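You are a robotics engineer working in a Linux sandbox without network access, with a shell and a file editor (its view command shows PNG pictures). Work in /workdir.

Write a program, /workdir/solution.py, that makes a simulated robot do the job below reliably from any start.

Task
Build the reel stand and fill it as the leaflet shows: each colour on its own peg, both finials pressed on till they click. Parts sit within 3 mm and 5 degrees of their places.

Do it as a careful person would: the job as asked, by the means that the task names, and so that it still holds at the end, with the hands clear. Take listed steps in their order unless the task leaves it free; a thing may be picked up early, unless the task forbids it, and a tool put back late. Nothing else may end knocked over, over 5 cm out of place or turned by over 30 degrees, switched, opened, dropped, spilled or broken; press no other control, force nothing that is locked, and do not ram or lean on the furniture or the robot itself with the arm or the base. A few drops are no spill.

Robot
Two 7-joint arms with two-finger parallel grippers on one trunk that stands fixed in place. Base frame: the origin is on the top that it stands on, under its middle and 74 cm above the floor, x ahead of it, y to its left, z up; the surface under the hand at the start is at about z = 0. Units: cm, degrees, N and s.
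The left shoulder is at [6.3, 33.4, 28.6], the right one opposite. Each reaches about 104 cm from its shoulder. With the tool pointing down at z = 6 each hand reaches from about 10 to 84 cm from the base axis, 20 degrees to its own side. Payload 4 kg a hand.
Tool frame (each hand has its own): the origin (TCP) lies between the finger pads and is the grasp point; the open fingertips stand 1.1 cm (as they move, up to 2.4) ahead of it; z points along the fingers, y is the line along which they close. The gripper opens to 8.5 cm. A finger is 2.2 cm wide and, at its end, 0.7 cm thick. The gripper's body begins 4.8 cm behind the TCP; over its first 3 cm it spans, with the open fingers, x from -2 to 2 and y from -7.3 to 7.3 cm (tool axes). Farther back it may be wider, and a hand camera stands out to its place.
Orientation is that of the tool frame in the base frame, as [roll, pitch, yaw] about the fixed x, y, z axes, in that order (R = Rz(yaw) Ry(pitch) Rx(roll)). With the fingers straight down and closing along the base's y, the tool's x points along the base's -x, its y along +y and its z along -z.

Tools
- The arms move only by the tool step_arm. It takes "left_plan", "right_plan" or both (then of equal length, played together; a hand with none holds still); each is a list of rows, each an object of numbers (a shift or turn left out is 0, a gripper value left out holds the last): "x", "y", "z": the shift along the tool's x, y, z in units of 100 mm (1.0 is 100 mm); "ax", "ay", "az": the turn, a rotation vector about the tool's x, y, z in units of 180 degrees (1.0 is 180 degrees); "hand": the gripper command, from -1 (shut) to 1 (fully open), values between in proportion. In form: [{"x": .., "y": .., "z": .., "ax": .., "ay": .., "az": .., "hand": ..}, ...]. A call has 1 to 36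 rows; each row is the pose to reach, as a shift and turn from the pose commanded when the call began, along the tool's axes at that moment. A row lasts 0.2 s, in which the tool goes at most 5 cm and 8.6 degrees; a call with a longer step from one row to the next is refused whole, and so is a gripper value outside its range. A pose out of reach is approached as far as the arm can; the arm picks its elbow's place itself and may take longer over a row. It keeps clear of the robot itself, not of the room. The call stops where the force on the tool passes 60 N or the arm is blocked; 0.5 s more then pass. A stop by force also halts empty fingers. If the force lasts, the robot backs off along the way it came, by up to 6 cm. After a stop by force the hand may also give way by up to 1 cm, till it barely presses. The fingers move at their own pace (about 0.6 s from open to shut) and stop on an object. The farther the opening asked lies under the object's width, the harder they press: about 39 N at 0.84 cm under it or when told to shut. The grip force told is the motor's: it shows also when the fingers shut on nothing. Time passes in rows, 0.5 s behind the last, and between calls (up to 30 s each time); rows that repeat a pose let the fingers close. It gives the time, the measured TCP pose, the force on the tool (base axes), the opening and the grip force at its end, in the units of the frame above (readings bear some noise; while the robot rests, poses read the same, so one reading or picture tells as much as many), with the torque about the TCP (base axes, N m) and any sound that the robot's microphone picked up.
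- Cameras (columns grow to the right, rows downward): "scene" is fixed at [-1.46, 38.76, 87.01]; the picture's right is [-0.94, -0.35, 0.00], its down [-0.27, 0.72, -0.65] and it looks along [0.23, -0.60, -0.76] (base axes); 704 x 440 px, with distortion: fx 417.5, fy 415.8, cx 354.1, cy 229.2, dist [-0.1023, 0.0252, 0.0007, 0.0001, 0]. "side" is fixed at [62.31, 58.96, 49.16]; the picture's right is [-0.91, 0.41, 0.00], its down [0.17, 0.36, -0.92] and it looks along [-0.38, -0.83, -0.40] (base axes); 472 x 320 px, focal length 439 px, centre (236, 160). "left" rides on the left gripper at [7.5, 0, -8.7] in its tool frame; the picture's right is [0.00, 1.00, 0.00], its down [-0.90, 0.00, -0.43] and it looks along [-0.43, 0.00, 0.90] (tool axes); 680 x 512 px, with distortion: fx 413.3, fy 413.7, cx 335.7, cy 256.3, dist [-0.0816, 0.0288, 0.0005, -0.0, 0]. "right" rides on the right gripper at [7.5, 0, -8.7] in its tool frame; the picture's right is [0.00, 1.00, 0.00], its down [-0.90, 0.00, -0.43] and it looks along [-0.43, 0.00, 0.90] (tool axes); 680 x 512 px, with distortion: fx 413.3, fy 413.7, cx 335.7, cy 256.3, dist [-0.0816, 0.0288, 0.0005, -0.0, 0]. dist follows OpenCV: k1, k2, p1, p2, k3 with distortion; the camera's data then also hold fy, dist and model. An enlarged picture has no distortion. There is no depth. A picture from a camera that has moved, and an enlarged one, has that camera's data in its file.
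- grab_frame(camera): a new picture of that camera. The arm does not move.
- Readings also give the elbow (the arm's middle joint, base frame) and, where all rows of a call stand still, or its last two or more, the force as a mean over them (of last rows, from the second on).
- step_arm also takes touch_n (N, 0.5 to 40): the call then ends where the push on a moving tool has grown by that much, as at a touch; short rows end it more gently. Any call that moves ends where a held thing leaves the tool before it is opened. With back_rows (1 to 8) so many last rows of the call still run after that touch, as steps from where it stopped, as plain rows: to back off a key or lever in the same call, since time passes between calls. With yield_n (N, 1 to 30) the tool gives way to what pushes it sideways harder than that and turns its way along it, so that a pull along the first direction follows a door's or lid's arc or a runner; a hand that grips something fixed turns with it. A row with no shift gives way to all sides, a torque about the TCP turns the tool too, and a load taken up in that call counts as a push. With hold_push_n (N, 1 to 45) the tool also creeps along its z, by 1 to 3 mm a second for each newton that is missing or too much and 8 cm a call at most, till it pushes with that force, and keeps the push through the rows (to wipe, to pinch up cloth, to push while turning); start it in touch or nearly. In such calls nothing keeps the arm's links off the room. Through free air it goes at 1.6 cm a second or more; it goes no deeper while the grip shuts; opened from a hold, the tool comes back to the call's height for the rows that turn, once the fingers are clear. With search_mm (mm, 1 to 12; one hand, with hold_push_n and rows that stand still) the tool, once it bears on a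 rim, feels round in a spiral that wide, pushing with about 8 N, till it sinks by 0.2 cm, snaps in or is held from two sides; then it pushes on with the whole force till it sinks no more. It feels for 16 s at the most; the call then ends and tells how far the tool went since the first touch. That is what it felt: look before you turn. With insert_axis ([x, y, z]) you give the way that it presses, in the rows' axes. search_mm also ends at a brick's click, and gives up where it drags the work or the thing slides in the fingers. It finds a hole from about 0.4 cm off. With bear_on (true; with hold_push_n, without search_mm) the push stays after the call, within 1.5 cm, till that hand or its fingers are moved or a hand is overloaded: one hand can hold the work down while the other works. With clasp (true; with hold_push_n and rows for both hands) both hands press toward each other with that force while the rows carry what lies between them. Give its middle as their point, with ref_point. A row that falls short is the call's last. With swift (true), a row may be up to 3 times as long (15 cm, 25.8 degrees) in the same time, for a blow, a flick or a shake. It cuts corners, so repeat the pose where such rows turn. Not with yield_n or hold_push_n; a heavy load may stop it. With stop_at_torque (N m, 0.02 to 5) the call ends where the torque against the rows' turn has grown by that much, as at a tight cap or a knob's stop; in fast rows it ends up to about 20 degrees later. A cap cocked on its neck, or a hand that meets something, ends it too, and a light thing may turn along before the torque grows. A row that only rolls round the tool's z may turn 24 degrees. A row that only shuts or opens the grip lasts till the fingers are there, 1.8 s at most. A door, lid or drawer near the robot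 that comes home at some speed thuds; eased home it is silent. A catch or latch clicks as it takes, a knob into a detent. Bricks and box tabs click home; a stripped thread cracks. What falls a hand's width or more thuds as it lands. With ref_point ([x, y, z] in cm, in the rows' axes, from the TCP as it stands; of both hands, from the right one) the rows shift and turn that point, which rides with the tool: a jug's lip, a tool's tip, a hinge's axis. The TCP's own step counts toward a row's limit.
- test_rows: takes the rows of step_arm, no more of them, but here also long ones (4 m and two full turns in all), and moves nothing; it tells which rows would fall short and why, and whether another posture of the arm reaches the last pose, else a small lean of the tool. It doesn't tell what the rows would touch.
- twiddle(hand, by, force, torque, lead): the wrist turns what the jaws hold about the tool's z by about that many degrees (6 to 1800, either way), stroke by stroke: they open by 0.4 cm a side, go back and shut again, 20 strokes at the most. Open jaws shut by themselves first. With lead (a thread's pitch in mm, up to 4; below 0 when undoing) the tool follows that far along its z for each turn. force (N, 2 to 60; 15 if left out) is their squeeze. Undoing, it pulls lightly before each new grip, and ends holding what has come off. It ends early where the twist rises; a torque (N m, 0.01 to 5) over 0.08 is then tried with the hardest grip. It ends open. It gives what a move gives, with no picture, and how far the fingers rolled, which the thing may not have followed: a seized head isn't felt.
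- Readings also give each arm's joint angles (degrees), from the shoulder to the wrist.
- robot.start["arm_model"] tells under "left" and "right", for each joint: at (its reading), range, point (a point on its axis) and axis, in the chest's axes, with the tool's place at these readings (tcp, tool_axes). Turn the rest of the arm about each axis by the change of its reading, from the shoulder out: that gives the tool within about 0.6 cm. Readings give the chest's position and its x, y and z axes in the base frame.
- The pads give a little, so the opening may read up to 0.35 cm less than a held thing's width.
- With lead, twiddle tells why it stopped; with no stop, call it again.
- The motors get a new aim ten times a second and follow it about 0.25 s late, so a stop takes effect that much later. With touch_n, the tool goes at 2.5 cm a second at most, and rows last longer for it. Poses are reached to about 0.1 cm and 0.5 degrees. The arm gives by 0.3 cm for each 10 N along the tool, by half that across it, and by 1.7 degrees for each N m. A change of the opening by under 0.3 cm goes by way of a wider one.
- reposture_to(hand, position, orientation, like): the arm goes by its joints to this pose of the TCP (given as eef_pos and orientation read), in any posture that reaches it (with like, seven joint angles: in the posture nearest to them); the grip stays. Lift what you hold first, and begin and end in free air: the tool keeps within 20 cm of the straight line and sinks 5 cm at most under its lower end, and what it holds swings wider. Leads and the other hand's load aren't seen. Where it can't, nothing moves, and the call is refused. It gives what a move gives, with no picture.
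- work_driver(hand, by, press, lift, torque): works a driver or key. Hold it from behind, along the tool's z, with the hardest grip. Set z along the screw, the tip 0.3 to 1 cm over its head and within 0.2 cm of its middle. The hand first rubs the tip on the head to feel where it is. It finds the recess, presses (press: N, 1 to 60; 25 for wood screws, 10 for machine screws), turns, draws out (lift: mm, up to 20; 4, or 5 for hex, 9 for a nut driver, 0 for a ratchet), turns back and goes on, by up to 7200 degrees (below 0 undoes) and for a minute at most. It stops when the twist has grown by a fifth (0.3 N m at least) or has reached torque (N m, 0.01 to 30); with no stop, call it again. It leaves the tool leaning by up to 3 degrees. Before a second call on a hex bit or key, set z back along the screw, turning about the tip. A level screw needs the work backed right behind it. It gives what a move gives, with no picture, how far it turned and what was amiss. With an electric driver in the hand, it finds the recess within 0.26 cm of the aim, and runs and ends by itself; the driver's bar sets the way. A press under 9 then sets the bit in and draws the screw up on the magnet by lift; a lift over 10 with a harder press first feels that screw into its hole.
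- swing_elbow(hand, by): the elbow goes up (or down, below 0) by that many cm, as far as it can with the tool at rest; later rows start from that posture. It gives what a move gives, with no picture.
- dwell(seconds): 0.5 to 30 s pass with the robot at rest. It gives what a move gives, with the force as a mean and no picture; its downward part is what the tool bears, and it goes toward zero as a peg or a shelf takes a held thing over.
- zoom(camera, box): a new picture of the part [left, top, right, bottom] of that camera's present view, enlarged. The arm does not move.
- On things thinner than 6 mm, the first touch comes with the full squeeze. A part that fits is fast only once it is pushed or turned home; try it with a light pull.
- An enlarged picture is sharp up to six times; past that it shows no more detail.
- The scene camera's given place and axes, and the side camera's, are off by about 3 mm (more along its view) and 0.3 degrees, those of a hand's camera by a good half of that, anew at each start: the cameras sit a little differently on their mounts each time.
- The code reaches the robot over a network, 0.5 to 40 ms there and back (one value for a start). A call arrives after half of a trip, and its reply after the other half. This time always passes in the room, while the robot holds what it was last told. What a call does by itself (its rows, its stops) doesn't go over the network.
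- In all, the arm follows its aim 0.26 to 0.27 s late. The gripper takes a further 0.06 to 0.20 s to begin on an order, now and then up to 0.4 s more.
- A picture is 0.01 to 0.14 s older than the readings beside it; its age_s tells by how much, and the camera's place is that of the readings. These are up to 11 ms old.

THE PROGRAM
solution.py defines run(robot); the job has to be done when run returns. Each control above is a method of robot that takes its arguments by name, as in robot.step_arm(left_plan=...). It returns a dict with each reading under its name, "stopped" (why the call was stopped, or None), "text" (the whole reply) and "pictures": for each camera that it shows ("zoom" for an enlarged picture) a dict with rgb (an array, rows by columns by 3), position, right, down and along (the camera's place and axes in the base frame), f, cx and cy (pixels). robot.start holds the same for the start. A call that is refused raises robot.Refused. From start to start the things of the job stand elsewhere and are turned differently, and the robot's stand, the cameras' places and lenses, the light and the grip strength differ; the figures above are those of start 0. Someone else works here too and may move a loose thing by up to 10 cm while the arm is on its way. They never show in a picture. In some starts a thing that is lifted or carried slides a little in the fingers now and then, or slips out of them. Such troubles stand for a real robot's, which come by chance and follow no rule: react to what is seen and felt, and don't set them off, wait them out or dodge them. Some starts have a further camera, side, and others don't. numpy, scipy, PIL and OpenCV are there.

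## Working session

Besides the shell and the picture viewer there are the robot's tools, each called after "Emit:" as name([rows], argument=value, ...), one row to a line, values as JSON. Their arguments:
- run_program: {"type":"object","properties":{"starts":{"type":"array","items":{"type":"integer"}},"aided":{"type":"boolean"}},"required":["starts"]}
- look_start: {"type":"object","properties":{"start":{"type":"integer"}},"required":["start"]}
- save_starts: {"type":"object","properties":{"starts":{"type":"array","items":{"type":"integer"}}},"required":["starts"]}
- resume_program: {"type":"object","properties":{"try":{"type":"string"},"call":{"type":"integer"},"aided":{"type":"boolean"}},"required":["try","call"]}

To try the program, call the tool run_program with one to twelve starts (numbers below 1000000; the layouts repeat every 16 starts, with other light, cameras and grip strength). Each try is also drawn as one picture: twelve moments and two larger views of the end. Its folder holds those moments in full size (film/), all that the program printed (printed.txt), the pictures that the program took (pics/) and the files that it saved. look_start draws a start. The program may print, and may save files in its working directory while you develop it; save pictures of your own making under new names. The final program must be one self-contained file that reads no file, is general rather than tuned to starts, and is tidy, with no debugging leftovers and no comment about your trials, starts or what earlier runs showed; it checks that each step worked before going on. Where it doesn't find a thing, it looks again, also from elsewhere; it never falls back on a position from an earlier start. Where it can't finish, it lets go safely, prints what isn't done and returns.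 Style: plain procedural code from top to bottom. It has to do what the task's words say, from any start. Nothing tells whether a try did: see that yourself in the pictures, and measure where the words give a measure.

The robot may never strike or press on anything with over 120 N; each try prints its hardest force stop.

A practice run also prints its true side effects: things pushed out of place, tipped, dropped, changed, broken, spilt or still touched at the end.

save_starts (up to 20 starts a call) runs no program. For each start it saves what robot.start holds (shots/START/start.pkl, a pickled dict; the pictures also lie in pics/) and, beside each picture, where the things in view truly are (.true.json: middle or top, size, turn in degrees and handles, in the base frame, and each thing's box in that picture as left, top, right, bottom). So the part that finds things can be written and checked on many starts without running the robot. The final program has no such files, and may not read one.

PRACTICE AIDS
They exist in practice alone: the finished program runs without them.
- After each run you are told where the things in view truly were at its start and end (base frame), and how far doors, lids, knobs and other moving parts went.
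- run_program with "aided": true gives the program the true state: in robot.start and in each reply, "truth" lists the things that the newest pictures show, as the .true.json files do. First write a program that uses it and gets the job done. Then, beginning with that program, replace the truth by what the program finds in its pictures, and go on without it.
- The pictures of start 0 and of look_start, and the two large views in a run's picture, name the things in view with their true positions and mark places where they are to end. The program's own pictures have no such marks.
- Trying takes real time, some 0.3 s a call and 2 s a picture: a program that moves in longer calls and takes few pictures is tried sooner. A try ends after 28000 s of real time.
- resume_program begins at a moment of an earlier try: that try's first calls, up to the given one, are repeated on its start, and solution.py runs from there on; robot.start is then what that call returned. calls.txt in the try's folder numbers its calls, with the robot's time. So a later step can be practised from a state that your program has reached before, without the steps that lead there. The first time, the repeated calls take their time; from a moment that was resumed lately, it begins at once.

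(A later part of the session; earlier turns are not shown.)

```bash
cd /workdir; cat src/40_finding.py
```

```text
# ------------------------------------------------------------------------------------------ finding parts

# Outlines are sought on a grid of such cells, in so many directions, by so many samples each.
CELL, BINS, SAMPLES = 0.25, 24, 60
# The share of a part's edges that must show for it to count as found, and the turns in which it is sought.
LEAST_SHARE = {"base": 0.4, "leaflet": 0.6, "cheek": 0.6, "rail": 0.65, "bar": 0.7, "reel": 0.58, "finial": 0.72}
YAWS = {"base": range(0, 180, 2), "leaflet": range(-40, 41), "cheek": range(0, 360, 3), "rail": range(0, 360, 2),
        "bar": range(0, 360, 2), "reel": range(0, 360, 12), "finial": range(0, 360, 15)}
# The ways in which a fallen part may be turned, lying or leaning on something.
TUMBLES = {"cheek": [turn(x=lean) @ turn(y=roll) for roll in range(-108, 109, 9) for lean in (0, -7, 7, -14, 14)],
           "rail": [turn(y=lean) @ turn(x=roll) for roll in range(-120, 121, 30) for lean in range(0, 36, 5)],
           "bar": [turn(y=lean) @ turn(x=roll) for roll in range(0, 180, 30) for lean in range(0, 56, 5)],
           "reel": [turn(y=lean) for lean in range(0, 91, 15)],
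           "finial": [turn(y=lean) for lean in (0, 28, 56, 84, 108, 132, 156, 180)]}
# How high up it may have come to rest.
TOP_LEVELS = {"cheek": 4, "rail": 11, "bar": 18, "reel": 15, "finial": 18}
# The ways in which a part may slide in the fingers, along and about the tool's axes.
SLIDE_UNITS = np.array([1, 1, 1, 25, 10, 25])
SLIDES = np.array([(x, 0, z, roll, tilt, 0) for x in (0, 0.3, -0.3, 0.6, -0.6) for z in (0, 0.5, -0.5)
                   for roll in (0, 11, -11) for tilt in (0, 5, -5)])


def on_level(eyes, rays, z):
    return eyes + rays * (z - eyes[..., 2:]) / rays[..., 2:]


def sliding(kind, pose):
    """The pivot and the spread of a fit in which a part may slide and turn on what it rests on."""
    spins = kind in ROUND and abs(pose[2, 2]) > 0.99
    return shift(*pose[:3, 3]), np.array([1.0, 1.0, 0.0, 0.0, 0.0, 0.0 if spins else 10.0])


def floating(kind, pose):
    """The pivot and the spread of a fit in which a part may move in every way."""
    middle = BALLS[kind][:, :3].mean(0)
    return pose @ shift(*middle), np.array([1.0, 1.0, 1.0, 15.0, 15.0, 0.0 if kind in ROUND else 15.0])


def upright(pose):
    """Whether a part stands on the table as it was laid out."""
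    return pose[2, 2] > 0.9999 and abs(pose[2, 3]) < 0.01


def may_rest(known, kind, pose, slack):
    """Whether a part at this pose bears on this kit's end of the table or on known parts, and goes through nothing."""
    balls, known = carried_balls(pose, BALLS[kind]), known + [(np.eye(4), TRUNK)]
    distances = np.array([balls[:, 2]] + [distance_to(*body, balls[:, :3]) for body in known])
    bears = [True] + [solids is not SOLIDS["leaflet"] for _, solids in known]
    return (pose[1, 3] < WORLD["left_end"] + 13 and distances.min() > -slack
            and (distances[bears] - balls[:, 3]).min() < 2.3 * slack)


def picture_edges(view):
    """For each edge pixel of a picture: the eye, the ray through it, and a ray one pixel farther along the edge."""
    image = cv2.GaussianBlur(np.sqrt(view["rgb"] + np.float32(10)), (0, 0), 0.7)
    across, down = (cv2.Sobel(image, cv2.CV_32F, *order) for order in ((1, 0), (0, 1)))
    rows, columns = np.nonzero(cv2.Canny(np.int16(100 * across), np.int16(100 * down), 130, 220, L2gradient=True))
    slopes = np.stack([across[rows, columns], down[rows, columns]], -1)
    slope = unit(slopes[np.arange(len(rows)), (slopes ** 2).sum(2).argmax(1)])
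    eye, pixels = view["camera"][:3, 3], np.c_[columns, rows]
    rays, ahead = rays_through(view, pixels), rays_through(view, pixels + np.c_[-slope[:, 1], slope[:, 0]])
    keep = unit(rays)[:, 2] < -0.5
    keep[keep] = in_sight(view, on_level(eye, rays[keep], 2), [])
    return np.stack([0 * rays + eye, rays, ahead], 1)[keep]


def open_edges(view, known, z=0.0):
    """The edges in a view as points and directions at this height, apart from those that known bodies would hide."""
    if view["edges"] is None:
        view["edges"] = picture_edges(view)
    points, ahead = (on_level(view["edges"][:, 0], view["edges"][:, i], z) for i in (1, 2))
    eye = view["camera"][:3, 3]
    shown = unhidden(eye, points + 1.5 * unit(points - eye), known, 0.2)
    return points[shown], unit(ahead - points)[shown]


def outline(kind, rest):
    """Points, directions and shades of the edges that a part in this pose shows from above."""
    camera = shift(z=300) @ DOWNWARD
    edges = facing(EDGES[kind], carry(inverse(rest), camera[:3, 3]))
    points, directions = edge_points(edges, inverse(camera) @ rest)
    points, directions = carry(camera, points), directions @ camera[:3, :3].T
    shown = np.flatnonzero(unhidden(camera[:3, 3], points + [0, 0, 0.6], [(rest, SOLIDS[kind])], 0.06)
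                           & (np.abs(directions[:, 2]) < 0.8))
    shown = shown[np.linspace(0, len(shown) - 1, SAMPLES).astype(int)]
    return points[shown], directions[shown], edges[shown, 7] * (rest[2, 2] > 0.9)


def edge_map(views, known, z, corner, size):
    """By direction and by cell of the table, how well these views show an edge at this height (4 at most)."""
    total = np.zeros((BINS, size, size), np.uint8)
    for view in views:
        points, directions = open_edges(view, known, z)
        cells = np.clip(np.round((points[:, :2] - corner) / CELL).astype(int), 0, size - 1)
        grid = np.zeros_like(total)
        for slack in (-0.7, 0, 0.7):
            bins = np.round(bearing(*directions[:, :2].T) * BINS / 360 + slack).astype(int) % BINS
            grid[bins, cells[:, 0], cells[:, 1]] = 1
        total += np.array([cv2.dilate(plane, np.ones((3, 3), np.uint8)) for plane in grid]) + grid
    return np.minimum(total, 4)


def guesses(views, known, kind, rests, area, most):
    """Rough poses of a part in one of these rests within the area (x, y, half width), the likeliest first."""
    rim, size = int(np.linalg.norm(EDGES[kind][:, :3], axis=1).max() / CELL) + 4, int(2 * area[2] / CELL)
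    corner = np.array(area[:2]) - area[2]
    maps, peaks = {}, []
    for rest in rests:
        points, directions, shades = outline(kind, rest)
        keys = [(round(3 * z) / 3, shade != 0) for z, shade in zip(points[:, 2], shades)]
        for z, shaded in set(keys) - set(maps):
            grid = edge_map(views, known, z, corner - rim * CELL, size + 2 * rim)
            maps[z, shaded] = grid if shaded else np.maximum(grid[:BINS // 2], grid[BINS // 2:])
        best, best_yaw = np.zeros((size, size), np.uint8), np.zeros((size, size), np.int16)
        for yaw in [0] if kind in ROUND and abs(rest[2, 2]) > 0.99 else YAWS[kind]:
            cells = np.round(carry(turn(z=yaw), points)[:, :2] / CELL).astype(int) + rim
            bins = np.round((bearing(*directions[:, :2].T) + yaw + 180 * (shades < 0)) * BINS / 360).astype(int)
            votes = np.zeros_like(best)
            for (i, j), k, key in zip(cells.tolist(), bins.tolist(), keys):
                votes += maps[key][k % len(maps[key]), i:i + size, j:j + size]
            best_yaw[votes > best] = yaw
            best = np.maximum(best, votes)
        for _ in range(2 + 3 * most // len(rests)):
            i, j = np.unravel_index(best.argmax(), best.shape)
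            peaks.append((int(best[i, j]), shift(*corner + CELL * np.array([i, j])) @ turn(z=best_yaw[i, j]) @ rest))
            cv2.circle(best, (int(j), int(i)), int(1.5 / CELL), 0, -1)
    return [pose for votes, pose in sorted(peaks, key=lambda peak: -peak[0])[:6 * most]
            if votes > 0.6 * SAMPLES and may_rest(known, kind, pose, 0.35 if len(rests) == 1 else 0.8)][:most]


def best_fits(views, known, kind, poses, freedom, wanted, least_merit=0.0):
    """Fits a part from each of these rough poses, and gives the best fits that leave each other room."""
    fits, found = [], []
    for pose in poses:
        motion, doubt, share, count = fit_parts(views, [(kind, pose)], known, *freedom(kind, pose), (0.6, 0.3, 0.15))
        if share > LEAST_SHARE[kind] and count > 35 and doubt[:3].max() < 0.2:
            fits.append((share * count / (count + 0.2 * len(EDGES[kind])), motion @ pose))
    for merit, pose in sorted(fits, key=lambda fit: -fit[0]):
        if len(found) < wanted and merit > least_merit and may_rest(known + found, kind, pose, 0.35):
            dbg("found", kind, pose[:3, 3], pose[2, :3], float(merit))
            found.append((pose, SOLIDS[kind]))
    return [pose for pose, _ in found]


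def find_standing(views, kind, lost):
    """Where the views show these lost things standing on the table, beside the known bodies."""
    known = bodies() + held_bodies() + WORLD["walls"]
    eyes = np.array([view["camera"][:3, 3] for view in views])
    area = (*eyes[:, :2].mean(0), eyes[:, 2].max() + np.ptp(eyes[:, :2], axis=0).max() / 2)
    if kind == "leaflet":  # Another kit's leaflet may stand farther off; the stand's own is behind its base.
        area = (*stand_pose()[:2, 3] + [22, 0], 26)
    poses = guesses(views, known, kind, [np.eye(4)], area, len(lost) + 6 + 2 * len(views))
    poses += [thing["pose"] for thing in lost[:2] if upright(thing["pose"])]
    return best_fits(views, known, kind, poses, sliding, len(lost))


def find_fallen(views, kind, lost, near):
    """Where views from several sides show these lost things near this point, however they lie and on whatever.

    A poor fit counts only once a whole search has brought no better one.
    """
    known, poses = bodies() + WORLD["walls"], [thing["pose"] for thing in lost]
    poses += guesses(views, known, kind, [np.eye(4)], (*near[:2], 40), 6)
    for levels in ([0], np.arange(1.6, TOP_LEVELS[kind], 1.6)):
        rests = [resting(kind, attitude, level) for attitude in TUMBLES[kind] for level in levels]
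        poses += guesses(views, known, kind, rests, (*near[:2], 24), 30)
    poses = best_fits(views, known, kind, poses, floating, len(lost),
                      LEAST_SHARE[kind] * all(thing["searches"] < 2 for thing in lost))
    return [evened(kind, pose) for pose in poses]


def find_walls(views):
    """Takes the strongest long line at the back of the table, and that at its right, for the foot of a wall.

    While a wall isn't seen, the arms keep out of all room beyond the parts and their own first places.
    """
    points, directions = (np.concatenate(part) for part in zip(*(open_edges(view, bodies()) for view in views)))
    inside = np.array([pose[:3, 3] for pose, _ in bodies()] + [view["tool"][:3, 3] for view in WORLD["first"].values()])
    WORLD.update(walls=[], bounds=[])
    for heading, nearest in ((0, 62), (-90, 39)):
        local, along = carry(turn(z=-heading), points), carry(turn(z=-heading), directions)
        nearest = max(nearest, carry(turn(z=-heading), inside)[:, 0].max() + 2)
        parallel = (np.abs(along[:, 0]) < 0.15) & (local[:, 0] > nearest)
        cells = np.unique(np.round(local[parallel, :2]).astype(int), axis=0)
        lengths = np.bincount(cells[:, 0], minlength=1)
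        seen = lengths.max() >= 12
        distance = np.flatnonzero(lengths >= 0.7 * lengths.max())[0] - 0.5 if seen else nearest + 4
        dbg("wall", heading, distance, lengths.max())
        wall = np.array([box(distance, 200, -150, 150, -10, 150)])
        WORLD["walls" if seen else "bounds"].append((turn(z=heading), wall))


def tint_of(views, pose):
    """The tint of the label of the reel at this pose, which is the same at both ends."""
    spokes = np.stack([ring(0, 0, REEL_TOP, r, 24)[:, :3] for r in (0.8, 0.95, 1.1, 1.33, 1.37, 1.4, 1.43)], 1)
    tints = []
    for view in views:
        for end in (pose, pose @ shift(z=REEL_TOP) @ DOWNWARD):
            shown = in_sight(view, carry(end, spokes[:, -1] + [0, 0, 0.1]), bodies())
            slant = angle_between(end[:3, 2], view["camera"][:3, 3] - carry(end, [0, 0, REEL_TOP]))
            if shown.sum() >= 6 and slant < 75:
                pixels = project(view, carry(end, spokes[shown]))
                colours = np.log(np.maximum(sample(view["rgb"], pixels, cv2.INTER_CUBIC), 0) + 5)
                label, rim = np.median(colours[:, :3], (0, 1)), np.median(colours[:, 3:].max(1), 0)
                tints.append([label[0] - label[1], label[2] - label[1], (label - rim).mean()])
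    return np.median(tints, 0) if tints else None


def way_up(views, pose, before):
    """This pose of the bar or its like upside down, as the views show its lettering; in doubt, as it was before."""
    upset, score = shift(z=BAR_TOP) @ DOWNWARD, 0.0
    pose = evened("bar", pose @ upset) if pose[2, 2] < 0 else pose
    for view in views:
        for side in pose @ TWINS["bar"]:
            points, ray = carry(side, LETTERED), side[:3, 3] - view["camera"][:3, 3]
            light = np.log(sample(view["rgb"], project(view, points))[..., 0] + 5)
            shown = in_sight(view, points.reshape(-1, 3), bodies() + held_bodies())
            strokes = shown * (light - cv2.blur(light, (9, 1))).ravel()
            legible = shown.mean() * np.clip(100 * side[:3, 1] @ ray / (ray @ ray) - 0.2, 0, 1)
            score += legible * unit(strokes) @ unit((LETTERING - LETTERING[::-1, ::-1]).ravel())
    dbg("lettering", float(score))
    return pose @ upset if score < -0.2 * before[2, 2] / len(views) else pose


def things_of(kind, *states):
    return [thing for thing in THINGS if thing["kind"] == kind and (not states or thing["state"] in states)]


def claim(views, kinds=tuple(COUNTS), fallen_near=None):
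    """Finds in these views what it can of the things whose place isn't known."""
    for kind in kinds:
        lost = things_of(kind, "lost")
        if not lost:
            continue
        poses = find_standing(views, kind, lost) if fallen_near is None else find_fallen(views, kind, lost, fallen_near)
        tints = [tint_of(views, pose) if kind == "reel" else np.zeros(3) for pose in poses]
        costs = [[(0.3 if thing["tint"] is None or tint is None else np.linalg.norm(thing["tint"] - tint))
                  + 0.002 * gap_between(thing["pose"], pose) for pose, tint in zip(poses, tints)] for thing in lost]
        for i, j in zip(*linear_sum_assignment(np.reshape(costs, (len(lost), len(poses))))):
            if lost[i]["tint"] is None:
                lost[i]["tint"] = tints[j]
            if lost[i]["tint"] is not None:
                pose = way_up(views, poses[j], lost[i]["pose"]) if kind == "bar" else poses[j]
                lost[i].update(pose=pose, state="loose", searches=0)


def camera_slide(view):
    """About how far a camera sits off its place on the hand, by where it sees the open fingers."""
    fits = []
    for start in np.mgrid[-3:4, -2:3, -2:3].reshape(3, -1).T * [0.17, 0.22, 0.4]:
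        sighting = (view, FINGER_EDGES, lambda numbers, start=start: inverse(MOUNT @ shift(*start + numbers)))
        numbers, _, share, _ = fit_edges([sighting], (0.15, 0.15, 0.25), (0.15, 0.08, 0.05))
        fits.append((share, start + numbers))
    return max(fits, key=lambda fit: fit[0])[1]


def calibrate(views, things):
    """Finds how each camera sits on its hand, and each arm on the table, from the fingers and these things."""
    sightings = []
    for view in views:
        first, rough = 9 * list(SIDES).index(view["hand"]), ARMS[view["hand"]]["mount"][:3, 3]

        def mount(numbers, first=first, rough=rough):
            return shift(*rough + numbers[first + 3:first + 6]) @ turn(*numbers[first + 6:first + 9])

        sightings.append((view, FINGER_EDGES, lambda numbers, mount=mount: inverse(MOUNT @ mount(numbers))))
        for i, thing in enumerate(things):
            def place(numbers, view=view, first=first, mount=mount, at=18 + 3 * i, pose=thing["pose"]):
                camera = shift(*numbers[first:first + 3]) @ view["told"] @ mount(numbers)
                return inverse(camera) @ shift(*numbers[at:at + 2]) @ swung(pose, numbers[at + 2])

            sightings.append((view, shown_edges(view, thing["kind"], thing["pose"], bodies([thing])), place))
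    spread = [0.1, 0.1, 0.1, 0.1, 0.1, 0.1, 0.2, 0.2, 0.2] * 2 + [1, 1, 3] * len(things)
    numbers = fit_edges(sightings, spread, (0.3, 0.2, 0.12, 0.08, 0.05))[0]
    for arm, (offset, slide, tilt) in zip(ARMS.values(), numbers[:18].reshape(2, 3, 3)):
        arm.update(offset=offset, mount=shift(*arm["mount"][:3, 3] + slide) @ turn(*tilt))
        dbg("calibration", offset, arm["mount"][:3, 3], slide, tilt)
    for thing, (x, y, yaw) in zip(things, numbers[18:].reshape(-1, 3)):
        thing["pose"] = shift(x, y) @ swung(thing["pose"], yaw)
    for view in views:
        calibrated(view)


def see_things(views, wanted, fallen_near=None):
    """Checks the places of the loose things in these views, and after a fall those of the stand's parts too.

    A thing that isn't at its place is sought; if it isn't found, it counts as lost only if it is wanted.
    """
    doubtful = []
    for thing in THINGS[2:]:
        kind, pose, state = thing["kind"], thing["pose"], thing["state"]
        near = [view for view in views if gap_between(pose, view["camera"]) < 1.7 * view["camera"][2, 3]]
        if state == "loose" or state == "placed" and fallen_near is not None:
            pivot, spread = sliding(kind, pose)
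            motion, _, share, count = fit_parts(near, [(kind, pose)], bodies([thing]) + held_bodies(), pivot,
                                                0.3 * spread, (0.5, 0.25, 0.1))
            if count > 35 and share < (0.72 if state == "loose" else 0.4):
                dbg("doubtful", kind, pose[:3, 3], float(share), count)
                thing["state"] = "lost"
                doubtful.append((thing, dict(thing, state=state), share))
            elif count > 35 and state == "loose":
                thing["pose"] = motion @ pose
    claim(views, TUMBLES, fallen_near)
    for thing, before, share in doubtful:
        missed = before["state"] == "loose" and share < LEAST_SHARE[thing["kind"]] - 0.1
        if thing["state"] == "lost" and not (missed and any(thing is one for one in wanted)):
            thing.update(before)
        elif before["state"] == "placed" and misfit(thing["kind"], thing["pose"], before["pose"]) < 0.8:
            thing.update(before)
    if fallen_near is not None and any(thing["state"] != "lost" for thing, _, _ in doubtful):
        claim(views, TUMBLES, fallen_near)  # What leans on these things, or is half hidden by them, can be told now.


def fit_stand(view, pose, slack):
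    """Fits the stand's frame as a whole from this rough pose. Gives the share of its edges seen, and its motion."""
    frame = [thing for thing in THINGS if thing["state"] == "placed" and thing["kind"] not in ROUND]
    jump = pose @ inverse(stand_pose())
    motion, _, share, count = fit_parts(
        [view], [(thing["kind"], jump @ thing["pose"]) for thing in frame], bodies(frame) + held_bodies(),
        pose, (slack, slack, min(slack / 3, 0.06), 0, 0, 4 * slack), (0.2 + slack, 0.3, 0.15, 0.08))
    dbg("stand", (motion @ pose - stand_pose())[:3, 3], turn_of(motion @ jump)[2], _[[0, 1, 2, 5]], float(share), count)
    return share * (count > 20), motion @ jump


def see_stand(view, slack=0.5, carriers=()):
    """Fits the stand, first within about this slack, and then the carriers on it. False if it isn't in view."""
    share, motion = fit_stand(view, stand_pose(), slack)
    if share < 0.75:
        loose = bodies([thing for thing in THINGS if thing["state"] == "placed"])
        for pose in guesses([view], loose, "base", [np.eye(4)], (*stand_pose()[:2, 3], 13), 5):
            pose = pose @ turn(z=180 * (pose[:3, 0] @ stand_pose()[:3, 0] < 0))
            rival = fit_stand(view, pose, 0.5)
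            if rival[0] > max(share + 0.12, 0.65):
                share, motion = rival
    if share < 0.5:
        return False
    arm = ARMS[view["hand"]]
    change = np.clip(arm["offset"][2] - motion[2, 3], -0.3, 0.3) - arm["offset"][2]
    arm.update(offset=arm["offset"] + [0, 0, change], bias=arm["bias"] - [0, 0, change])
    calibrated(view)
    for thing in THINGS:
        if thing["state"] == "placed":
            thing["pose"] = shift(z=-motion[2, 3]) @ motion @ thing["pose"]
    for thing in carriers:
        motion, _, share, count = fit_parts([view], [(thing["kind"], thing["pose"])], bodies([thing]) + held_bodies(),
                                            thing["pose"], (0.03, 0.03, 0, 0, 0, 0.15), (0.15, 0.08))
        if share > 0.6 and count > 40:
            dbg("carrier", (motion @ thing["pose"] - thing["pose"])[:2, 3], turn_of(motion)[2], float(share), count)
            thing["pose"] = motion @ thing["pose"]
    return True


def learn_load(view, thing):
    """Fits a part that has just been gripped, and notes just where its edges show, to tell later if it has slid.

    False if it isn't where it should be along the fingers' faces.
    """
    kind, others = thing["kind"], bodies([thing])
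    pose, spread = view["tool"] @ thing["in_hand"], (0.03, 0.03, 0, 0, 0, 0.1)
    pose = fit_parts([view], [(kind, pose)], others, view["camera"], spread, (0.12, 0.08, 0.05))[0] @ pose
    edges, local = shown_edges(view, kind, pose, others), inverse(view["camera"]) @ pose
    thing.update(in_hand=inverse(view["tool"]) @ pose, edges=edges)
    if not len(edges):
        return False
    pixels, normals, strength = find_edges(view, edges, local, 2.0)
    miss, wider = (misses_of(view, edges + bulge * np.eye(8)[6], local, pixels, normals) for bulge in (0, 0.1))
    edges[:, 6] -= 0.1 * miss / (wider - miss)
    thing["edges"] = edges[strength > 0.6]
    telling = np.abs(edges[:, 3:6] @ pose[:3, :3].T @ unit(np.cross(view["tool"][:3, 1], [0, 0, 1]))) < 0.9
    dbg("gripped", kind, float((strength[telling] > 0.6).sum() / max(1, telling.sum())), telling.sum())
    return (strength[telling] > 0.6).sum() > 0.5 * telling.sum()


def see_load(view):
    """Checks where the held part sits in the fingers, and follows it if it has slid. False if it isn't seen."""
    thing, pads = ARMS[view["hand"]]["holds"], shift(z=1.4)
    in_hand, mount, rolls = thing["in_hand"], inverse(view["camera"]) @ view["tool"], thing["kind"] == "finial"
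    points = carry(view["camera"], edge_points(thing["edges"], mount @ in_hand)[0])
    edges, fits = thing["edges"][in_sight(view, points, bodies())], []
    if len(edges) < 15:
        return True
    for start in np.vstack([np.zeros(6), SLIDES[(SLIDES[:, 3] == 0) | rolls]]):
        spread = (0.001,) * 6 if not fits else (0.3, 0.05, 0.3, 5, 5, 5) if rolls else (0.3, 0.02, 0.3, 0.3, 5, 0.3)
        sighting = (view, edges, lambda numbers, start=start: mount @ nudged(in_hand, start + numbers, pads))
        slide = start + fit_edges([sighting], spread, (0.3, 0.2, 0.1, 0.05, 0.03))[0]
        local = mount @ nudged(in_hand, slide, pads)
        pixels, normals, strength = find_edges(view, edges, local, 2.0)
        match = np.mean((strength > 0.4) / (1 + (misses_of(view, edges, local, pixels, normals) / 0.6) ** 2))
        fits.append((match - 0.03 * (len(fits) > 0) - 0.02 * np.linalg.norm(slide / SLIDE_UNITS), match, slide))
    _, match, slide = max(fits, key=lambda fit: fit[0])
    dbg("load", slide, float(fits[0][1]), slide is not fits[0][2], float(match), len(edges), 0)
    if match > 0.35:
        thing["in_hand"] = nudged(in_hand, slide, pads)
    return match > 0.35
```

```bash
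cd /workdir; cat src/20_arms.py
```

```text
# ------------------------------------------------------------------------------------------ arm model

SIDES = {"left": 1, "right": -1}
OTHER = {"left": "right", "right": "left"}
UPPER_ARM, FOREARM, HAND_LENGTH, FULL_OPENING = 42.08, 31.44, 30.95, 8.5
JOINT_LOW = np.array([-165, -35, -170, 14, -120, 14, -167])
JOINT_HIGH = np.array([165, 110, 170, 141, 120, 113, 167])
DOWNWARD = turn(x=180)
MOUNT = shift(7.5, 0, -8.7) @ turn(y=-25.5) @ turn(z=90)
TRUNK = np.array([cylinder(0, 0, 6.0, 0, 11), box(-11, 5, -4, 4, 6, 13), cylinder(-1, 0, 3.5, 0, 100)]
                 + [solid for y in (-33, 33) for solid in
                    (cylinder(6, y, 5.0, 0, 22), cylinder(6, y, 7.5, 21, 34), box(0, 6, y - 2.8, y + 2.8, 2, 11))])

# A small step in each of a pose's polar numbers (see to_polar).
POLAR_STEP = np.array([2.5, 2, 2, 5, 5, 6])

# What is known of the arms, of the parts (each lost, loose, held or placed), and of the room around them: the walls
# seen, bounds in place of those not seen, room that hasn't been looked at, and where the kit ends on the left.
ARMS, THINGS, WORLD = {}, [], {}


def shoulder(hand):
    return np.array([6.0, 33.0 * SIDES[hand], 28.6])


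def tool_pose(point, heading, pitch=0.0):
    """The tool with its camera toward heading; with a pitch of 25 the camera looks straight down."""
    return shift(*point) @ turn(z=heading) @ turn(y=-pitch) @ DOWNWARD


def backed_off(pose, height):
    """The tool's pose drawn back upward, along the faces that it grips."""
    return shift(*height * unit([0, 0, 1] - pose[2, 1] * pose[:3, 1])) @ pose


def postures(hand, poses):
    """Joint angles, elbows and wrists for these tool poses, with the elbow up."""
    wrist = poses[:, :3, 3] - HAND_LENGTH * poses[:, :3, 2]
    reach = wrist - shoulder(hand)
    length = np.linalg.norm(reach, axis=1)
    bend = np.arccos(np.clip((length ** 2 - UPPER_ARM ** 2 - FOREARM ** 2) / (2 * UPPER_ARM * FOREARM), -1, 1))
    swing = np.arctan2(reach[:, 1], reach[:, 0])
    lean = np.arccos(reach[:, 2] / length) - np.arctan2(FOREARM * np.sin(bend), UPPER_ARM + FOREARM * np.cos(bend))
    outward, up = np.c_[np.cos(swing), np.sin(swing), 0 * swing], np.array([0, 0, 1.0])
    elbow = shoulder(hand) + UPPER_ARM * (np.sin(lean)[:, None] * outward + np.cos(lean)[:, None] * up)
    along = np.sin(lean + bend)[:, None] * outward + np.cos(lean + bend)[:, None] * up
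    across = np.cross(up, outward)
    rest = np.stack([np.cross(across, along), across, along], 1) @ poses[:, :3, :3]
    side = SIDES[hand]
    joints = np.c_[-side * swing, lean, 0 * swing, bend, side * np.arctan2(rest[:, 1, 2], rest[:, 0, 2]),
                   np.arccos(np.clip(rest[:, 2, 2], -1, 1)), side * np.arctan2(-rest[:, 2, 1], rest[:, 2, 0])]
    return np.degrees(joints), elbow, wrist


def joint_room(hand, poses):
    """For each pose, how many degrees the tightest joint has left."""
    joints = postures(hand, poses)[0]
    return np.minimum(joints - JOINT_LOW, JOINT_HIGH - joints).min(1)


def fingertip(opening):
    """How far the fingertips stand ahead of the tool's origin."""
    return np.sqrt(5.715 ** 2 - (opening / 2 - 0.5) ** 2) - 3.16


def finger_balls(opening):
    """The fingers and the palm as balls (middle, radius) in the tool's frame."""
    half, tip = opening / 2, fingertip(opening)
    finger = [[x, half + 0.35, tip - z, 0.35] for x in (-0.8, 0, 0.8) for z in np.linspace(0.3, 3.4, 6)]
    finger += [[x, half + 0.95, tip - z, 0.4] for x in (-0.4, 0.4) for z in np.linspace(1.0, 3.6, 5)]
    for x in (-1, 0, 1):
        finger += [[0.7 * x, half + y, tip - z, 0.7] for y, z in ((0.7, 4.4), (1.7, 4.9))]
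        for s in np.linspace(0, 1, 5):
            finger.append([(0.7 + 0.6 * s) * x, (half + 2.6) * (1 - s) + 6.2 * s, tip - 5.2 - 4.5 * s, 0.75])
            finger.append([(0.9 + 0.4 * s) * x, (half + 0.4) * (1 - s) + 1.4 * s, tip - 5.6 - 4.0 * s, 0.7])
    finger = np.array(finger)
    palm = [[0, y, z, 1.7] for y, z in ((-0.8, -6.5), (0.8, -6.5), (-2.6, -8.5), (2.6, -8.5))]
    return np.vstack([finger, finger * [1, -1, 1, 1], palm])


HAND_BALLS = np.array([[0, 0, -z, 4.7] for z in (12.5, 16, 20, 24)]
                      + [[-4.2, y, -z, 1.7] for y in (-0.8, 0.8) for z in (9.2, 11.4)]
                      + [[8.1, 0, -10, 2.7], [5.3, 0, -11.4, 1.5], [0, 0, -28, 6], [0, 0, -31, 7]]
                      + [[5.6, y, -15.5, 3.6] for y in (-2.2, 2.2)])


def carried_balls(pose, balls):
    return np.c_[carry(pose, balls[:, :3]), balls[:, 3]]


def link_middles(hand, elbows, wrists):
    shares = np.linspace(0, 1, 7)[1:, None, None]
    return np.concatenate([shoulder(hand) + shares[2:] * (elbows - shoulder(hand)),
                           elbows + shares * (wrists - elbows)]).swapaxes(0, 1)


def arm_balls(hand, pose=None):
    """The whole arm with its tool at this pose, or as it stands now."""
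    elbows = ARMS[hand]["elbow"][None] if pose is None else postures(hand, pose[None])[1]
    pose = hand_pose(hand) if pose is None else pose
    links = link_middles(hand, elbows, carry(pose, [[0, 0, -HAND_LENGTH]]))[0]
    gripper = np.vstack([HAND_BALLS, [[0, y, z, 3.5] for y in (-4, 4) for z in (-1, -6)]])
    return np.vstack([np.c_[links, np.full(len(links), 6.5)], carried_balls(pose, gripper)])


def distance_to(pose, solids, points):
    """The distance of each point from the nearest of these solids."""
    local = (points - pose[:3, 3]) @ pose[:3, :3]
    nearest = np.full(points.shape[:-1], np.inf)
    for solid in solids:
        x, y, z = (np.abs(local[..., i] - solid[i]) for i in range(3))
        outside = [np.hypot(x, y) - solid[3], z - solid[5]] if solid[6] else [x - solid[3], y - solid[4], z - solid[5]]
        distance = np.sqrt(sum(np.maximum(o, 0) ** 2 for o in outside)) + np.minimum(np.maximum.reduce(outside), 0)
        nearest = np.minimum(nearest, distance)
    return nearest


def bodies(but=()):
    """Pose and solids of every part that stands or lies somewhere."""
    return [(thing["pose"], SOLIDS[thing["kind"]]) for thing in THINGS
            if thing["state"] in ("loose", "placed") and not any(thing is one for one in but)]


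def held_bodies():
    return [(hand_pose(hand) @ arm["holds"]["in_hand"], SOLIDS[arm["holds"]["kind"]])
            for hand, arm in ARMS.items() if arm["holds"] is not None]


def obstacles(but=()):
    """All that hands and loads keep clear of, apart from the arms."""
    trunk = [(np.eye(4), solid[None]) for solid in TRUNK]
    return bodies(but) + WORLD["walls"] + WORLD["bounds"] + WORLD["unknown"] + trunk


def clearance(hand, poses, opening, load=None, but=()):
    """For each pose, how near arm, hand and load come to anything (6 at most)."""
    balls = np.vstack([finger_balls(opening), HAND_BALLS] + ([] if load is None else [load]))
    _, elbows, wrists = postures(hand, poses)
    links = link_middles(hand, elbows, wrists)
    points = np.concatenate([balls[:, :3] @ poses[:, :3, :3].swapaxes(1, 2) + poses[:, None, :3, 3], links], 1)
    radii = np.broadcast_to(np.r_[balls[:, 3], np.full(links.shape[1], 6.5)], points.shape[:2])
    gaps = np.where((radii > 0.45) | (points[..., 2] < radii), np.minimum(points[..., 2] - radii, 6.0), 6.0)
    other_arm = [(np.eye(4), np.array([cylinder(x, y, r, z - 0.8 * r, z + 0.8 * r)]))
                 for x, y, z, r in arm_balls(OTHER[hand]) if OTHER[hand] not in but]
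    for pose, solids in obstacles(but) + other_arm:
        middles, spans = carry(pose, solids[:, :3]), solids[:, 3:6] @ np.abs(pose[:3, :3]).T
        low, high, slack = (middles - spans).min(0), (middles + spans).max(0), radii + gaps.min(1, keepdims=True)
        near = np.logical_and.reduce([(points[..., i] + slack > low[i]) & (points[..., i] - slack < high[i])
                                      for i in range(3)])
        gaps[near] = np.minimum(gaps[near], distance_to(pose, solids, points[near]) - radii[near])
    return gaps.min(1)


# ------------------------------------------------------------------------------------------ moving


class Slipped(Exception):
    """The held part has left the fingers of the hand that is named."""


def note(reply):
    """Takes the readings of a reply into what is known of the arms and of what they hold."""
    for hand, arm in ARMS.items():
        arm["reading"] = shift(*reply[hand + "_eef_pos"])
        arm["reading"][:3, :3] = Rotation.from_euler("xyz", reply[hand + "_orientation"], degrees=True).as_matrix()
        arm.update(joints=np.array(reply[hand + "_joint angles"]), elbow=np.array(reply[hand + "_elbow"]),
                   opening=reply[hand + "_grip_width"])
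    for hand, arm in ARMS.items():
        thing = arm["holds"]
        if thing is not None and "snap" in str(reply.get("heard")):
            thing["clicked"] = True
        if thing is not None and arm["opening"] < 0.8:
            thing.update(state="lost", pose=hand_pose(hand) @ thing["in_hand"], failed=[])
            arm.update(holds=None, aim=arm["reading"])
            raise Slipped(hand)
    return reply


def hand_pose(hand):
    """The tool's pose in the frame in which its camera sees the parts."""
    return shift(*-ARMS[hand]["bias"]) @ ARMS[hand]["reading"]


def follow(robot, hand, poses, opening=None, **options):
    """Moves through these poses, one to a row, and gives the last reply."""
    arm = ARMS[hand]
    for first in range(0, len(poses), 36):
        rows = []
        for pose in poses[first:first + 36]:
            aim = shift(*arm["bias"]) @ pose
            step = inverse(arm["aim"]) @ aim
            numbers = np.r_[step[:3, 3] / 10, turn_of(step) / 180]
            rows.append(dict(zip(("x", "y", "z", "ax", "ay", "az"), numbers.tolist())))
            if opening is not None:
                rows[-1]["hand"] = float(np.clip(2 * opening / FULL_OPENING - 1, -1, 1))
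        reply = note(robot.step_arm(**{hand + "_plan": rows}, **options))
        short = gap_between(aim, arm["reading"]) > 1.5 or np.linalg.norm(turn_of(inverse(aim) @ arm["reading"])) > 4
        if reply["stopped"] or short:
            arm["aim"] = arm["reading"]
            break
        arm["aim"] = aim
    return reply


def aimed_pose(hand):
    return shift(*-ARMS[hand]["bias"]) @ ARMS[hand]["aim"]


def paced(poses, pace):
    """Rows along a chain of poses that start and end gently and go pace cm a row at most."""
    costs = [max(gap_between(a, b) / pace, np.linalg.norm(turn_of(inverse(a) @ b)) / min(8.0, 4 * pace))
             for a, b in zip(poses, poses[1:])]
    marks = np.r_[0, np.cumsum(np.array(costs) + 1e-6)]
    count = 1
    while True:
        speeds = np.minimum(1, np.minimum(np.arange(count) + 0.7, np.arange(count)[::-1] + 0.5) / 3)
        if speeds.sum() >= marks[-1]:
            break
        count += 1
    places = np.interp(np.cumsum(speeds) / speeds.sum() * marks[-1], marks, np.arange(len(marks)))
    before = np.minimum(places.astype(int), len(poses) - 2)
    return [blend(poses[i], poses[i + 1], place - i) for i, place in zip(before, places)]


def glide(robot, hand, goal, pace=2.0, **options):
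    """Moves straight to the goal."""
    return follow(robot, hand, paced([aimed_pose(hand), goal], pace), **options)


def set_opening(robot, hand, opening):
    return follow(robot, hand, [aimed_pose(hand)] * 3, opening)


def settle(robot, hand, goal, swing=60):
    """Goes to a near pose by the joints, which ends more exactly than rows do and keeps the elbow up.

    The joints swing by so many degrees at most toward that posture. False if the arm is stopped or falls short.
    """
    arm = ARMS[hand]
    aim = shift(*arm["bias"]) @ goal
    ahead = postures(hand, aim[None])[0][0] - arm["joints"]
    like = arm["joints"] + ahead * min(1, swing / np.abs(ahead).max())
    try:
        reply = note(robot.reposture_to(
            hand=hand, position=aim[:3, 3].tolist(), like=like.tolist(),
            orientation=Rotation.from_matrix(aim[:3, :3]).as_euler("xyz", degrees=True).tolist()))
        arm["aim"] = arm["reading"] if reply["stopped"] else aim
    except robot.Refused:
        glide(robot, hand, goal, 1.0)
    return np.allclose(arm["aim"], aim, atol=1e-4)


def to_polar(hand, pose, last_joint):
    """A pose as bearing and distance from the arm's foot, height, two tilts, and spin as the wrist counts it."""
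    x, y, _ = pose[:3, 3] - shoulder(hand)
    local = turn(z=-bearing(x, y)) @ pose
    tilt = unit(np.cross([0, 0, -1.0], local[:3, 2])) * angle_between([0, 0, -1.0], local[:3, 2])
    spin = bearing(*(turn(*-tilt) @ local)[:2, 0])
    near = -SIDES[hand] * last_joint
    return np.array([bearing(x, y), np.hypot(x, y), pose[2, 3], tilt[0], tilt[1], near + wrap(spin - near)])


def from_polar(hand, polars):
    foot = shift(*shoulder(hand)[:2])
    return np.array([foot @ turn(z=swing) @ shift(out, 0, z) @ turn(*tilt) @ turn(z=spin) @ DOWNWARD
                     for swing, out, z, *tilt, spin in polars])


def polar_ends(hand, goal):
    return (to_polar(hand, aimed_pose(hand), ARMS[hand]["joints"][6]),
            to_polar(hand, goal, postures(hand, goal[None])[0][0, 6]))


def polar_line(a, b, least=0):
    return np.linspace(a, b, int(max(np.abs((b - a) / POLAR_STEP).max(), least)) + 2)


def load_balls(hand):
    thing = ARMS[hand]["holds"]
    return None if thing is None else carried_balls(thing["in_hand"], BALLS[thing["kind"]])


def way_by(hand, a, b, rise, bulge, least_room):
    """Polar legs (up, over, down) from a to b, so high over the lower one as far as the arm reaches that."""
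    over, low = polar_line(a, b, abs(bulge)), min(a[2], b[2])
    over[:, 1] += bulge * np.sin(np.linspace(0, np.pi, len(over)))
    over[:, 2] = np.maximum(over[:, 2], low + rise)
    floors = np.r_[a[2], np.full(len(over) - 2, low), b[2]]
    for _ in range(30):
        tight = (joint_room(hand, from_polar(hand, over)) < least_room) & (over[:, 2] > floors)
        if not tight.any():
            break
        over[tight, 2] = np.maximum(over[tight, 2] - 1.5, floors[tight])
    return [polar_line(a, over[0]), over, polar_line(over[-1], b)]


def winding_way(a, b, hints, free):
    """Polar legs from a to b, if any. A tree of free lines grows from each, around the hints, till the two meet.

    The longer that takes, the less room is asked for.
    """
    def toward(polar, aim):
        polars = polar_line(polar, aim)
        return polars[np.r_[free(polars[1:], 1 - count / 1600), False].argmin()]

    trees, random = [[[a]], [[b]]], np.random.default_rng(0)
    for count in range(800):
        aim, tips = random.normal(random.choice(hints), random.choice((0, 2, 6, 12)) * POLAR_STEP), []
        for tree in trees[::(-1) ** count]:
            chain = min(tree, key=lambda chain: np.linalg.norm((chain[-1] - aim) / POLAR_STEP))
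            aim = toward(chain[-1], aim)
            tree.append(chain + [aim])
            tips.append(aim)
        if np.allclose(*tips):
            dbg("met", count)
            corners, legs = trees[0][-1] + trees[1][-1][-2::-1], [polar_line(a, a)]
            while len(corners) > 1:
                reached = max([1] + [i for i, corner in enumerate(corners)
                                     if np.allclose(toward(corners[0], corner), corner)])
                legs.append(polar_line(corners[0], corners[reached]))
                corners = corners[reached:]
            return legs + [polar_line(b, b)]
    return []


def plan_way(hand, goal, opening):
    """The legs of the plainest way to the goal that keeps well clear of things; none if there is no way."""
    def free(polars, care):
        poses, steps = from_polar(hand, polars), np.abs((polars[:, None] - [a, b]) / POLAR_STEP).max(2)
        needed = care * np.minimum((end_gaps + 0.1 * steps).min(1), 2.3) - 0.3
        return (joint_room(hand, poses) > least_room) & (clearance(hand, poses, opening, load) > needed)

    start, load, (a, b) = aimed_pose(hand), load_balls(hand), polar_ends(hand, goal)
    end_gaps = clearance(hand, np.array([start, goal]), opening, load)
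    least_gaps, least_room = np.minimum(end_gaps, 0.4) - 0.3, min(joint_room(hand, start[None])[0] - 1, -2)
    if end_gaps[1] < 0 or joint_room(hand, goal[None])[0] < least_room:
        return []
    detours = sorted((rise + abs(bulge), rise, bulge) for rise in range(0, 44, 4) for bulge in (0, 8, -8, 16, -16))
    best, best_cost, tried = None, np.inf, []
    for cost, rise, bulge in detours:
        if cost >= best_cost:
            break
        legs = way_by(hand, a, b, rise, bulge, least_room)
        poses = from_polar(hand, np.concatenate(legs))
        tried += legs
        if joint_room(hand, poses).min() < least_room:
            continue
        gaps = clearance(hand, poses, opening, load)
        aside = np.linalg.norm(poses[:, None, :2, 3] - [start[:2, 3], goal[:2, 3]], axis=2)
        over = gaps[len(legs[0]):-len(legs[2])]
        cost += 4 * (np.maximum((4.0 if load is None else 3.0) - over, 0) ** 2).sum()
        if cost < best_cost and (gaps > np.minimum((least_gaps + 0.15 * aside).min(1), 0.5)).all():
            best, best_cost = legs, cost
    return [from_polar(hand, leg) for leg in best or winding_way(a, b, np.concatenate(tried), free)]


def stops_on(hand, leg, spacing):
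    """Poses on a leg, so many cm apart at most, between which the joints swing so little that they stay near it."""
    swings = np.abs(np.diff(postures(hand, leg)[0], axis=0)).max(1)
    lengths = np.maximum(swings / 3.2, np.linalg.norm(np.diff(leg[:, :3, 3], axis=0), axis=1))
    return leg[1:][np.diff(np.cumsum(lengths) // spacing, append=-1) != 0]


def travel(robot, hand, goals, opening=None):
    """Goes to the first of the goals to which there is a free way. False if the arm doesn't arrive at one."""
    for goal in goals:
        legs = plan_way(hand, goal, max(ARMS[hand]["opening"], opening or 0))
        if legs:
            up, *overs, down = legs
            dbg("way", len(overs), float(clearance(hand, np.concatenate(overs), ARMS[hand]["opening"], load_balls(hand)).min()))
            stops = [stop for leg in overs for stop in stops_on(hand, leg, 10 if len(overs) == 1 else 6)]
            return (not follow(robot, hand, paced(up, 3.0), opening)["stopped"]
                    and all(settle(robot, hand, stop) for stop in stops)
                    and (gap_between(down[0], goal) < 0.05 or
                         not follow(robot, hand, paced(down, 3.0))["stopped"] and settle(robot, hand, goal))
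                    and gap_between(hand_pose(hand), goal) < 0.5)
        dbg("no way", hand, aimed_pose(hand)[:3, 3], goal[:3, 3])
    return False
```

```bash
cd /workdir; cat dev/t88.py; cat dev/x_inject.py; cat dev/build.py; cat dev/fin2.py
```

```text
from vw import *
run='024_start3305'
L,S=read(run),states(run); K=[n for n,t in sorted(S) if not t]
for end in (1542,1577,1885):
    ns=[n for n in K if n<=end][-3:]; views=[restore(L,S,n)[0] for n in ns]
    known=bodies()+WORLD['walls']; kind='finial'; c=np.array([19.35,-3.43,5.9])
    rests=[resting(kind,a,l) for a in TUMBLES[kind] for l in np.arange(1.6,TOP_LEVELS[kind],1.6)]
    G=guesses(views,known,kind,rests,(20,0,24),30)
    print(ns,len(G))
    for i,p in enumerate(G):
        if np.linalg.norm(carry(p,[0,0,1.8])-c)<2.5:
            m,d,sh,n=fit_parts(views,[(kind,p)],known,*floating(kind,p),(.6,.3,.15)); print(' ',i,carry(p,[0,0,1.8]),p[:3,2],'->',carry(m@p,[0,0,1.8]),(m@p)[:3,2],round(sh,2),n)
    best=[]
    for a in TUMBLES[kind][:5]:
      for y in range(0,360,45):
        p=shift(*c)@turn(z=y)@a@shift(z=-1.8); m,d,sh,n=fit_parts(views,[(kind,p)],known,*floating(kind,p),(.6,.3,.15)); best.append((sh,n,carry(m@p,[0,0,1.8]),(m@p)[:3,2],may_rest(known,kind,m@p,.35)))
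    for b in sorted(best,key=lambda b:-b[0])[:2]: print('  best',*b)


# ---- practice only: lets parts fall on purpose to test the recovery
_take, _settle = take, settle
_INJ = {'count': -1, 'rng': None, 'done': 0}
CHANCE = {'cheek': .45, 'rail': .35, 'reel': .17, 'bar': .6, 'finial': .45}
def take(robot, thing, plan):
    if _INJ['rng'] is None: _INJ['rng'] = np.random.default_rng(int(robot.start['pictures']['left']['rgb'].sum()))
    _INJ['count'] = -1
    ok = _take(robot, thing, plan)
    if ok and not thing.get('dropped') and _INJ['rng'].random() < CHANCE[thing['kind']]: _INJ['count'] = int(_INJ['rng'].integers(0, 5))
    return ok
def settle(robot, hand, goal, swing=60):
    import sys
    thing = ARMS[hand]['holds']
    if thing is not None and _INJ['count'] >= 0 and sys._getframe(1).f_code.co_name == '<genexpr>':
        _INJ['count'] -= 1
        if _INJ['count'] < 0:
            thing['dropped'] = True
            a = aimed_pose(hand); n = max(4, int(gap_between(a, goal) / 1.5), int(np.linalg.norm(turn_of(inverse(a) @ goal)) / 6) + 1)
            dbg('DROP', thing['kind'], (a @ thing['in_hand'])[:3, 3])
            follow(robot, hand, [blend(a, goal, (i + 1) / n) for i in range(n)], min(ARMS[hand]['opening'] + 1.2, 8.5))
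            set_opening(robot, hand, 0)
    return _settle(robot, hand, goal, swing)
"""build.py [final | extra.py]: src/*.py -> core.py and solution.py"""
import glob,sys,re
src='\n\n\n'.join(open(f).read().strip('\n') for f in sorted(glob.glob('/workdir/src/*.py')))+'\n'
open('/workdir/dev/core.py','w').write(src+"\ndef dbg(*a):\n    if VERBOSE: print('  #',*['%.2f' % v if isinstance(v, float) else v for v in a])\nVERBOSE=True\n")
if sys.argv[1:]==['final']:
    src=re.sub(r'^ *dbg\(.*\n','',src,flags=re.M)
else:
    src+=''.join(open(f).read() for f in sys.argv[1:])+open('/workdir/dev/wrap.py').read()
compile(src,'solution.py','exec')
open('/workdir/solution.py','w').write(src)
"""fin2.py runs...: like fin.py, for runs of the final build (no log)"""
from sv import *
import sys,glob,json
from PIL import Image
ims=[]
def pic(f):
    d=json.load(open(f)); cam=shift(*d['position']); cam[:3,:3]=np.c_[d['right'],d['down'],d['along']]
    return dict(rgb=np.array(Image.open(f[:-4]+'png').convert('RGB')),camera=cam,focal=np.array([d['f'],d.get('fy',d['f'])]),middle=np.array([d['cx'],d['cy']]),dist=np.array(d.get('dist',np.zeros(5))))
if __name__=='__main__':
  for run in sys.argv[1:]:
    s=int(run.split('start')[1])
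    b=[t for f in glob.glob(f'../shots/{s%16}/pics/*.true.json') for t in json.load(open(f))['things'] if 'stand base' in t['name']][0]
    P=shift(*b['centre'][:2])@turn(z=b['yaw']+180*(s%16 in (0,4,7,13)))
    F=sorted(glob.glob(f'../runs/{run}/pics/*.json'),key=lambda f:int(f.split('/')[-1].split('_')[0]))[-3:]
    v=min(map(pic,F),key=lambda v: carry(inverse(P),v['camera'][:3,3])[1])
    eye=v['camera'][:3,3]; c=carry(P,[0,1,9]); z=unit(c-eye); x=unit(P[:3,0]-z*(P[:3,0]@z)); y=np.cross(z,x); f=np.linalg.norm(c-eye)*11.5
    u,w=np.meshgrid(np.arange(400)-200,np.arange(340)-170); pts=eye+(u[...,None]*x+w[...,None]*y)/f+z
    im=cv2.remap(v['rgb'],project(v,pts).astype(np.float32),None,cv2.INTER_CUBIC); cv2.putText(im,str(s),(4,18),0,.6,(255,255,0),2); ims.append(im)
  save('/workdir/view/p.png',montage(ims,4))
```

```bash
cd /workdir; python3 dev/build.py x >/dev/null 2>&1; python3 dev/build.py; cp dev/sol_023.py solution.py; cd dev; time python3 t88.py 2>&1 | tail -30; sed -i 's/points + 1.5 \* unit(points - eye)/points + 0.6 * unit(points - eye)/' core.py; time python3 t88.py 2>&1 | tail -30; cat vw.py | head -60; cat t70.py t74.py
```

```text
[1500, 1523, 1542] 30
  best 0.8673773 190 [19.19 -3.58  5.82] [-0.69 -0.7   0.15] True
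  best 0.867192 190 [19.19 -3.58  5.82] [-0.69 -0.7   0.15] True
[1565, 1572, 1577] 30
  best 0.8636364 176 [19.23 -3.53  6.05] [-0.7  -0.69  0.16] True
  best 0.8618404 151 [19.26 -3.51  6.17] [-0.65 -0.57  0.5 ] True
[1857, 1877, 1885] 30
  23 [18.87 -3.97  7.4 ] [-0.25 -0.92 -0.31] -> [19.03 -3.74  7.3 ] [-0.25 -0.81 -0.53] 0.54 229
  24 [18.9  -3.87  7.36] [-0.19 -0.72 -0.67] -> [19.03 -3.71  7.26] [-0.27 -0.79 -0.55] 0.54 241
  26 [18.87 -3.74  7.47] [-0.26 -0.96  0.1 ] -> [18.81 -3.76  7.37] [-0.45 -0.89  0.02] 0.54 184
  28 [19.2  -3.95  7.33] [-0.11 -0.39 -0.91] -> [19.14 -3.59  6.95] [-0.25 -0.31 -0.92] 0.49 235
  best 0.9191904 165 [19.24 -3.55  5.96] [-0.71 -0.7   0.13] True
  best 0.9188551 160 [19.24 -3.55  5.97] [-0.7  -0.7   0.14] True
[1500, 1523, 1542] 30
  best 0.8673773 190 [19.19 -3.58  5.82] [-0.69 -0.7   0.15] True
  best 0.867192 190 [19.19 -3.58  5.82] [-0.69 -0.7   0.15] True
[1565, 1572, 1577] 30
  best 0.8636364 176 [19.23 -3.53  6.05] [-0.7  -0.69  0.16] True
  best 0.8618404 151 [19.26 -3.51  6.17] [-0.65 -0.57  0.5 ] True
[1857, 1877, 1885] 30
  best 0.9191904 165 [19.24 -3.55  5.96] [-0.71 -0.7   0.13] True
  best 0.9188551 160 [19.24 -3.55  5.97] [-0.7  -0.7   0.14] True
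"""vw.py run x y half n...: crops about a table point with the believed parts drawn"""
from sv import *
import sys
core.VERBOSE=False
def crops(run,c,half,ns,size=420,marks=True):
    L,S=read(run),states(run); ims=[]; keys=sorted(k for k in S if not k[1])
    for n in ns:
        n=min((k[0] for k in keys),key=lambda k:abs(k-n)); v,_=restore(L,S,n)
        nxt=[k for k in sorted(S) if k>(n,'')]
        if nxt: THINGS[:]=pickle.loads(S[nxt[0]])[0]
        p=project(v,np.array([c]))[0]; r=half*413/np.linalg.norm(v['camera'][:3,3]-c); s=size/2/r
        M=np.array([[s,0,size/2-s*p[0]],[0,s,size/2-s*p[1]]]); im=cv2.warpAffine(v['rgb'],M,(size,size),flags=cv2.INTER_CUBIC)
        for t in THINGS[2:] if marks else []:
            if t['state']=='loose':
                e=shown_edges(v,t['kind'],t['pose'],bodies([t]))
                if len(e):
                    for u in to_pixels(v,edge_points(e,inverse(v['camera'])@t['pose'])[0])@M[:,:2].T+M[:,2]: cv2.circle(im,tuple(np.round(u).astype(int).tolist()),0,(0,255,255),-1)
        cv2.putText(im,'%s %d'%(run[-4:],n),(4,16),0,.55,(255,255,0),2); ims.append(im)
    return ims
if __name__=='__main__':
    a=sys.argv[1:]; save('/workdir/view/p.png',montage(crops(a[0],[float(a[1]),float(a[2]),2.],float(a[3]),map(int,a[4:])),3))
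from vw import *
def replay(run,ns,near):
    L,S=read(run),states(run)
    views=[restore(L,S,n)[0] for n in ns]; v,loc=restore(L,S,ns[-1])
    see_stand(min(views, key=lambda view: gap_between(view["camera"], stand_pose())))
    t0=time.time(); see_things(views,THINGS[2:],np.array(near)); print('%.0f s'%(time.time()-t0)); return views,loc
if __name__=='__main__':
    core.VERBOSE=True
    views,loc=replay('022_start3211',(451,468,482),[30,25,3])
    for t in things_of('rail'): print(t['state'],t['pose'][:3,3],t['pose'][2,:3],t['failed'])
    th=[t for t in things_of('rail') if not upright(t['pose'])][0]
    for rest in RESTS['rail']: print(len(free_spots(th,rest,th['pose'][:3,3],50)),free_spots(th,rest,th['pose'][:3,3],50)[:,:2,3].tolist()[:10])
    print([(t['kind'],t['pose'][:2,3].round().tolist()) for t in THINGS],WORLD['walls'][0][1],[w[1] for w in WORLD['walls']+WORLD['bounds']])
    goal=stand_pose()@loc['step']['seat']; print(plan_stopover(th,goal))
from t70 import *
core.VERBOSE=True
def solve(th,goal):
    for i in range(4):
        if upright(th['pose']): break
        t0=time.time(); spot,plan=plan_stopover(th,goal)
        if plan is None: print('NONE',[t['kind'] for t in neighbours(th)]); break
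        print('  %.0fs'%(time.time()-t0),plan['key'],'m%.1f'%plan['merit'],plan['grasp'][:3,3],spot[:3,3],spot[2,:3]); th['pose']=spot
if __name__=='__main__':
  for run,ns,near in (('022_start3208',(1191,1199,1205),[38,6,3]),('022_start3211',(451,468,482),[30,25,3]),('022_start3201',(885,892,899),[43,-40,3])):
    S=states(run); K=[n for n,t in sorted(S) if not t and n<=ns[-1]]
    views,loc=replay(run,K[-3:],near); goal=stand_pose()@loc['step']['seat']
    for th in things_of(loc['step']['kind'],'loose'): solve(th,goal)
real	0m43.031s
user	0m42.554s
sys	0m0.539s

real	0m41.892s
user	0m42.085s
sys	0m0.507s
```

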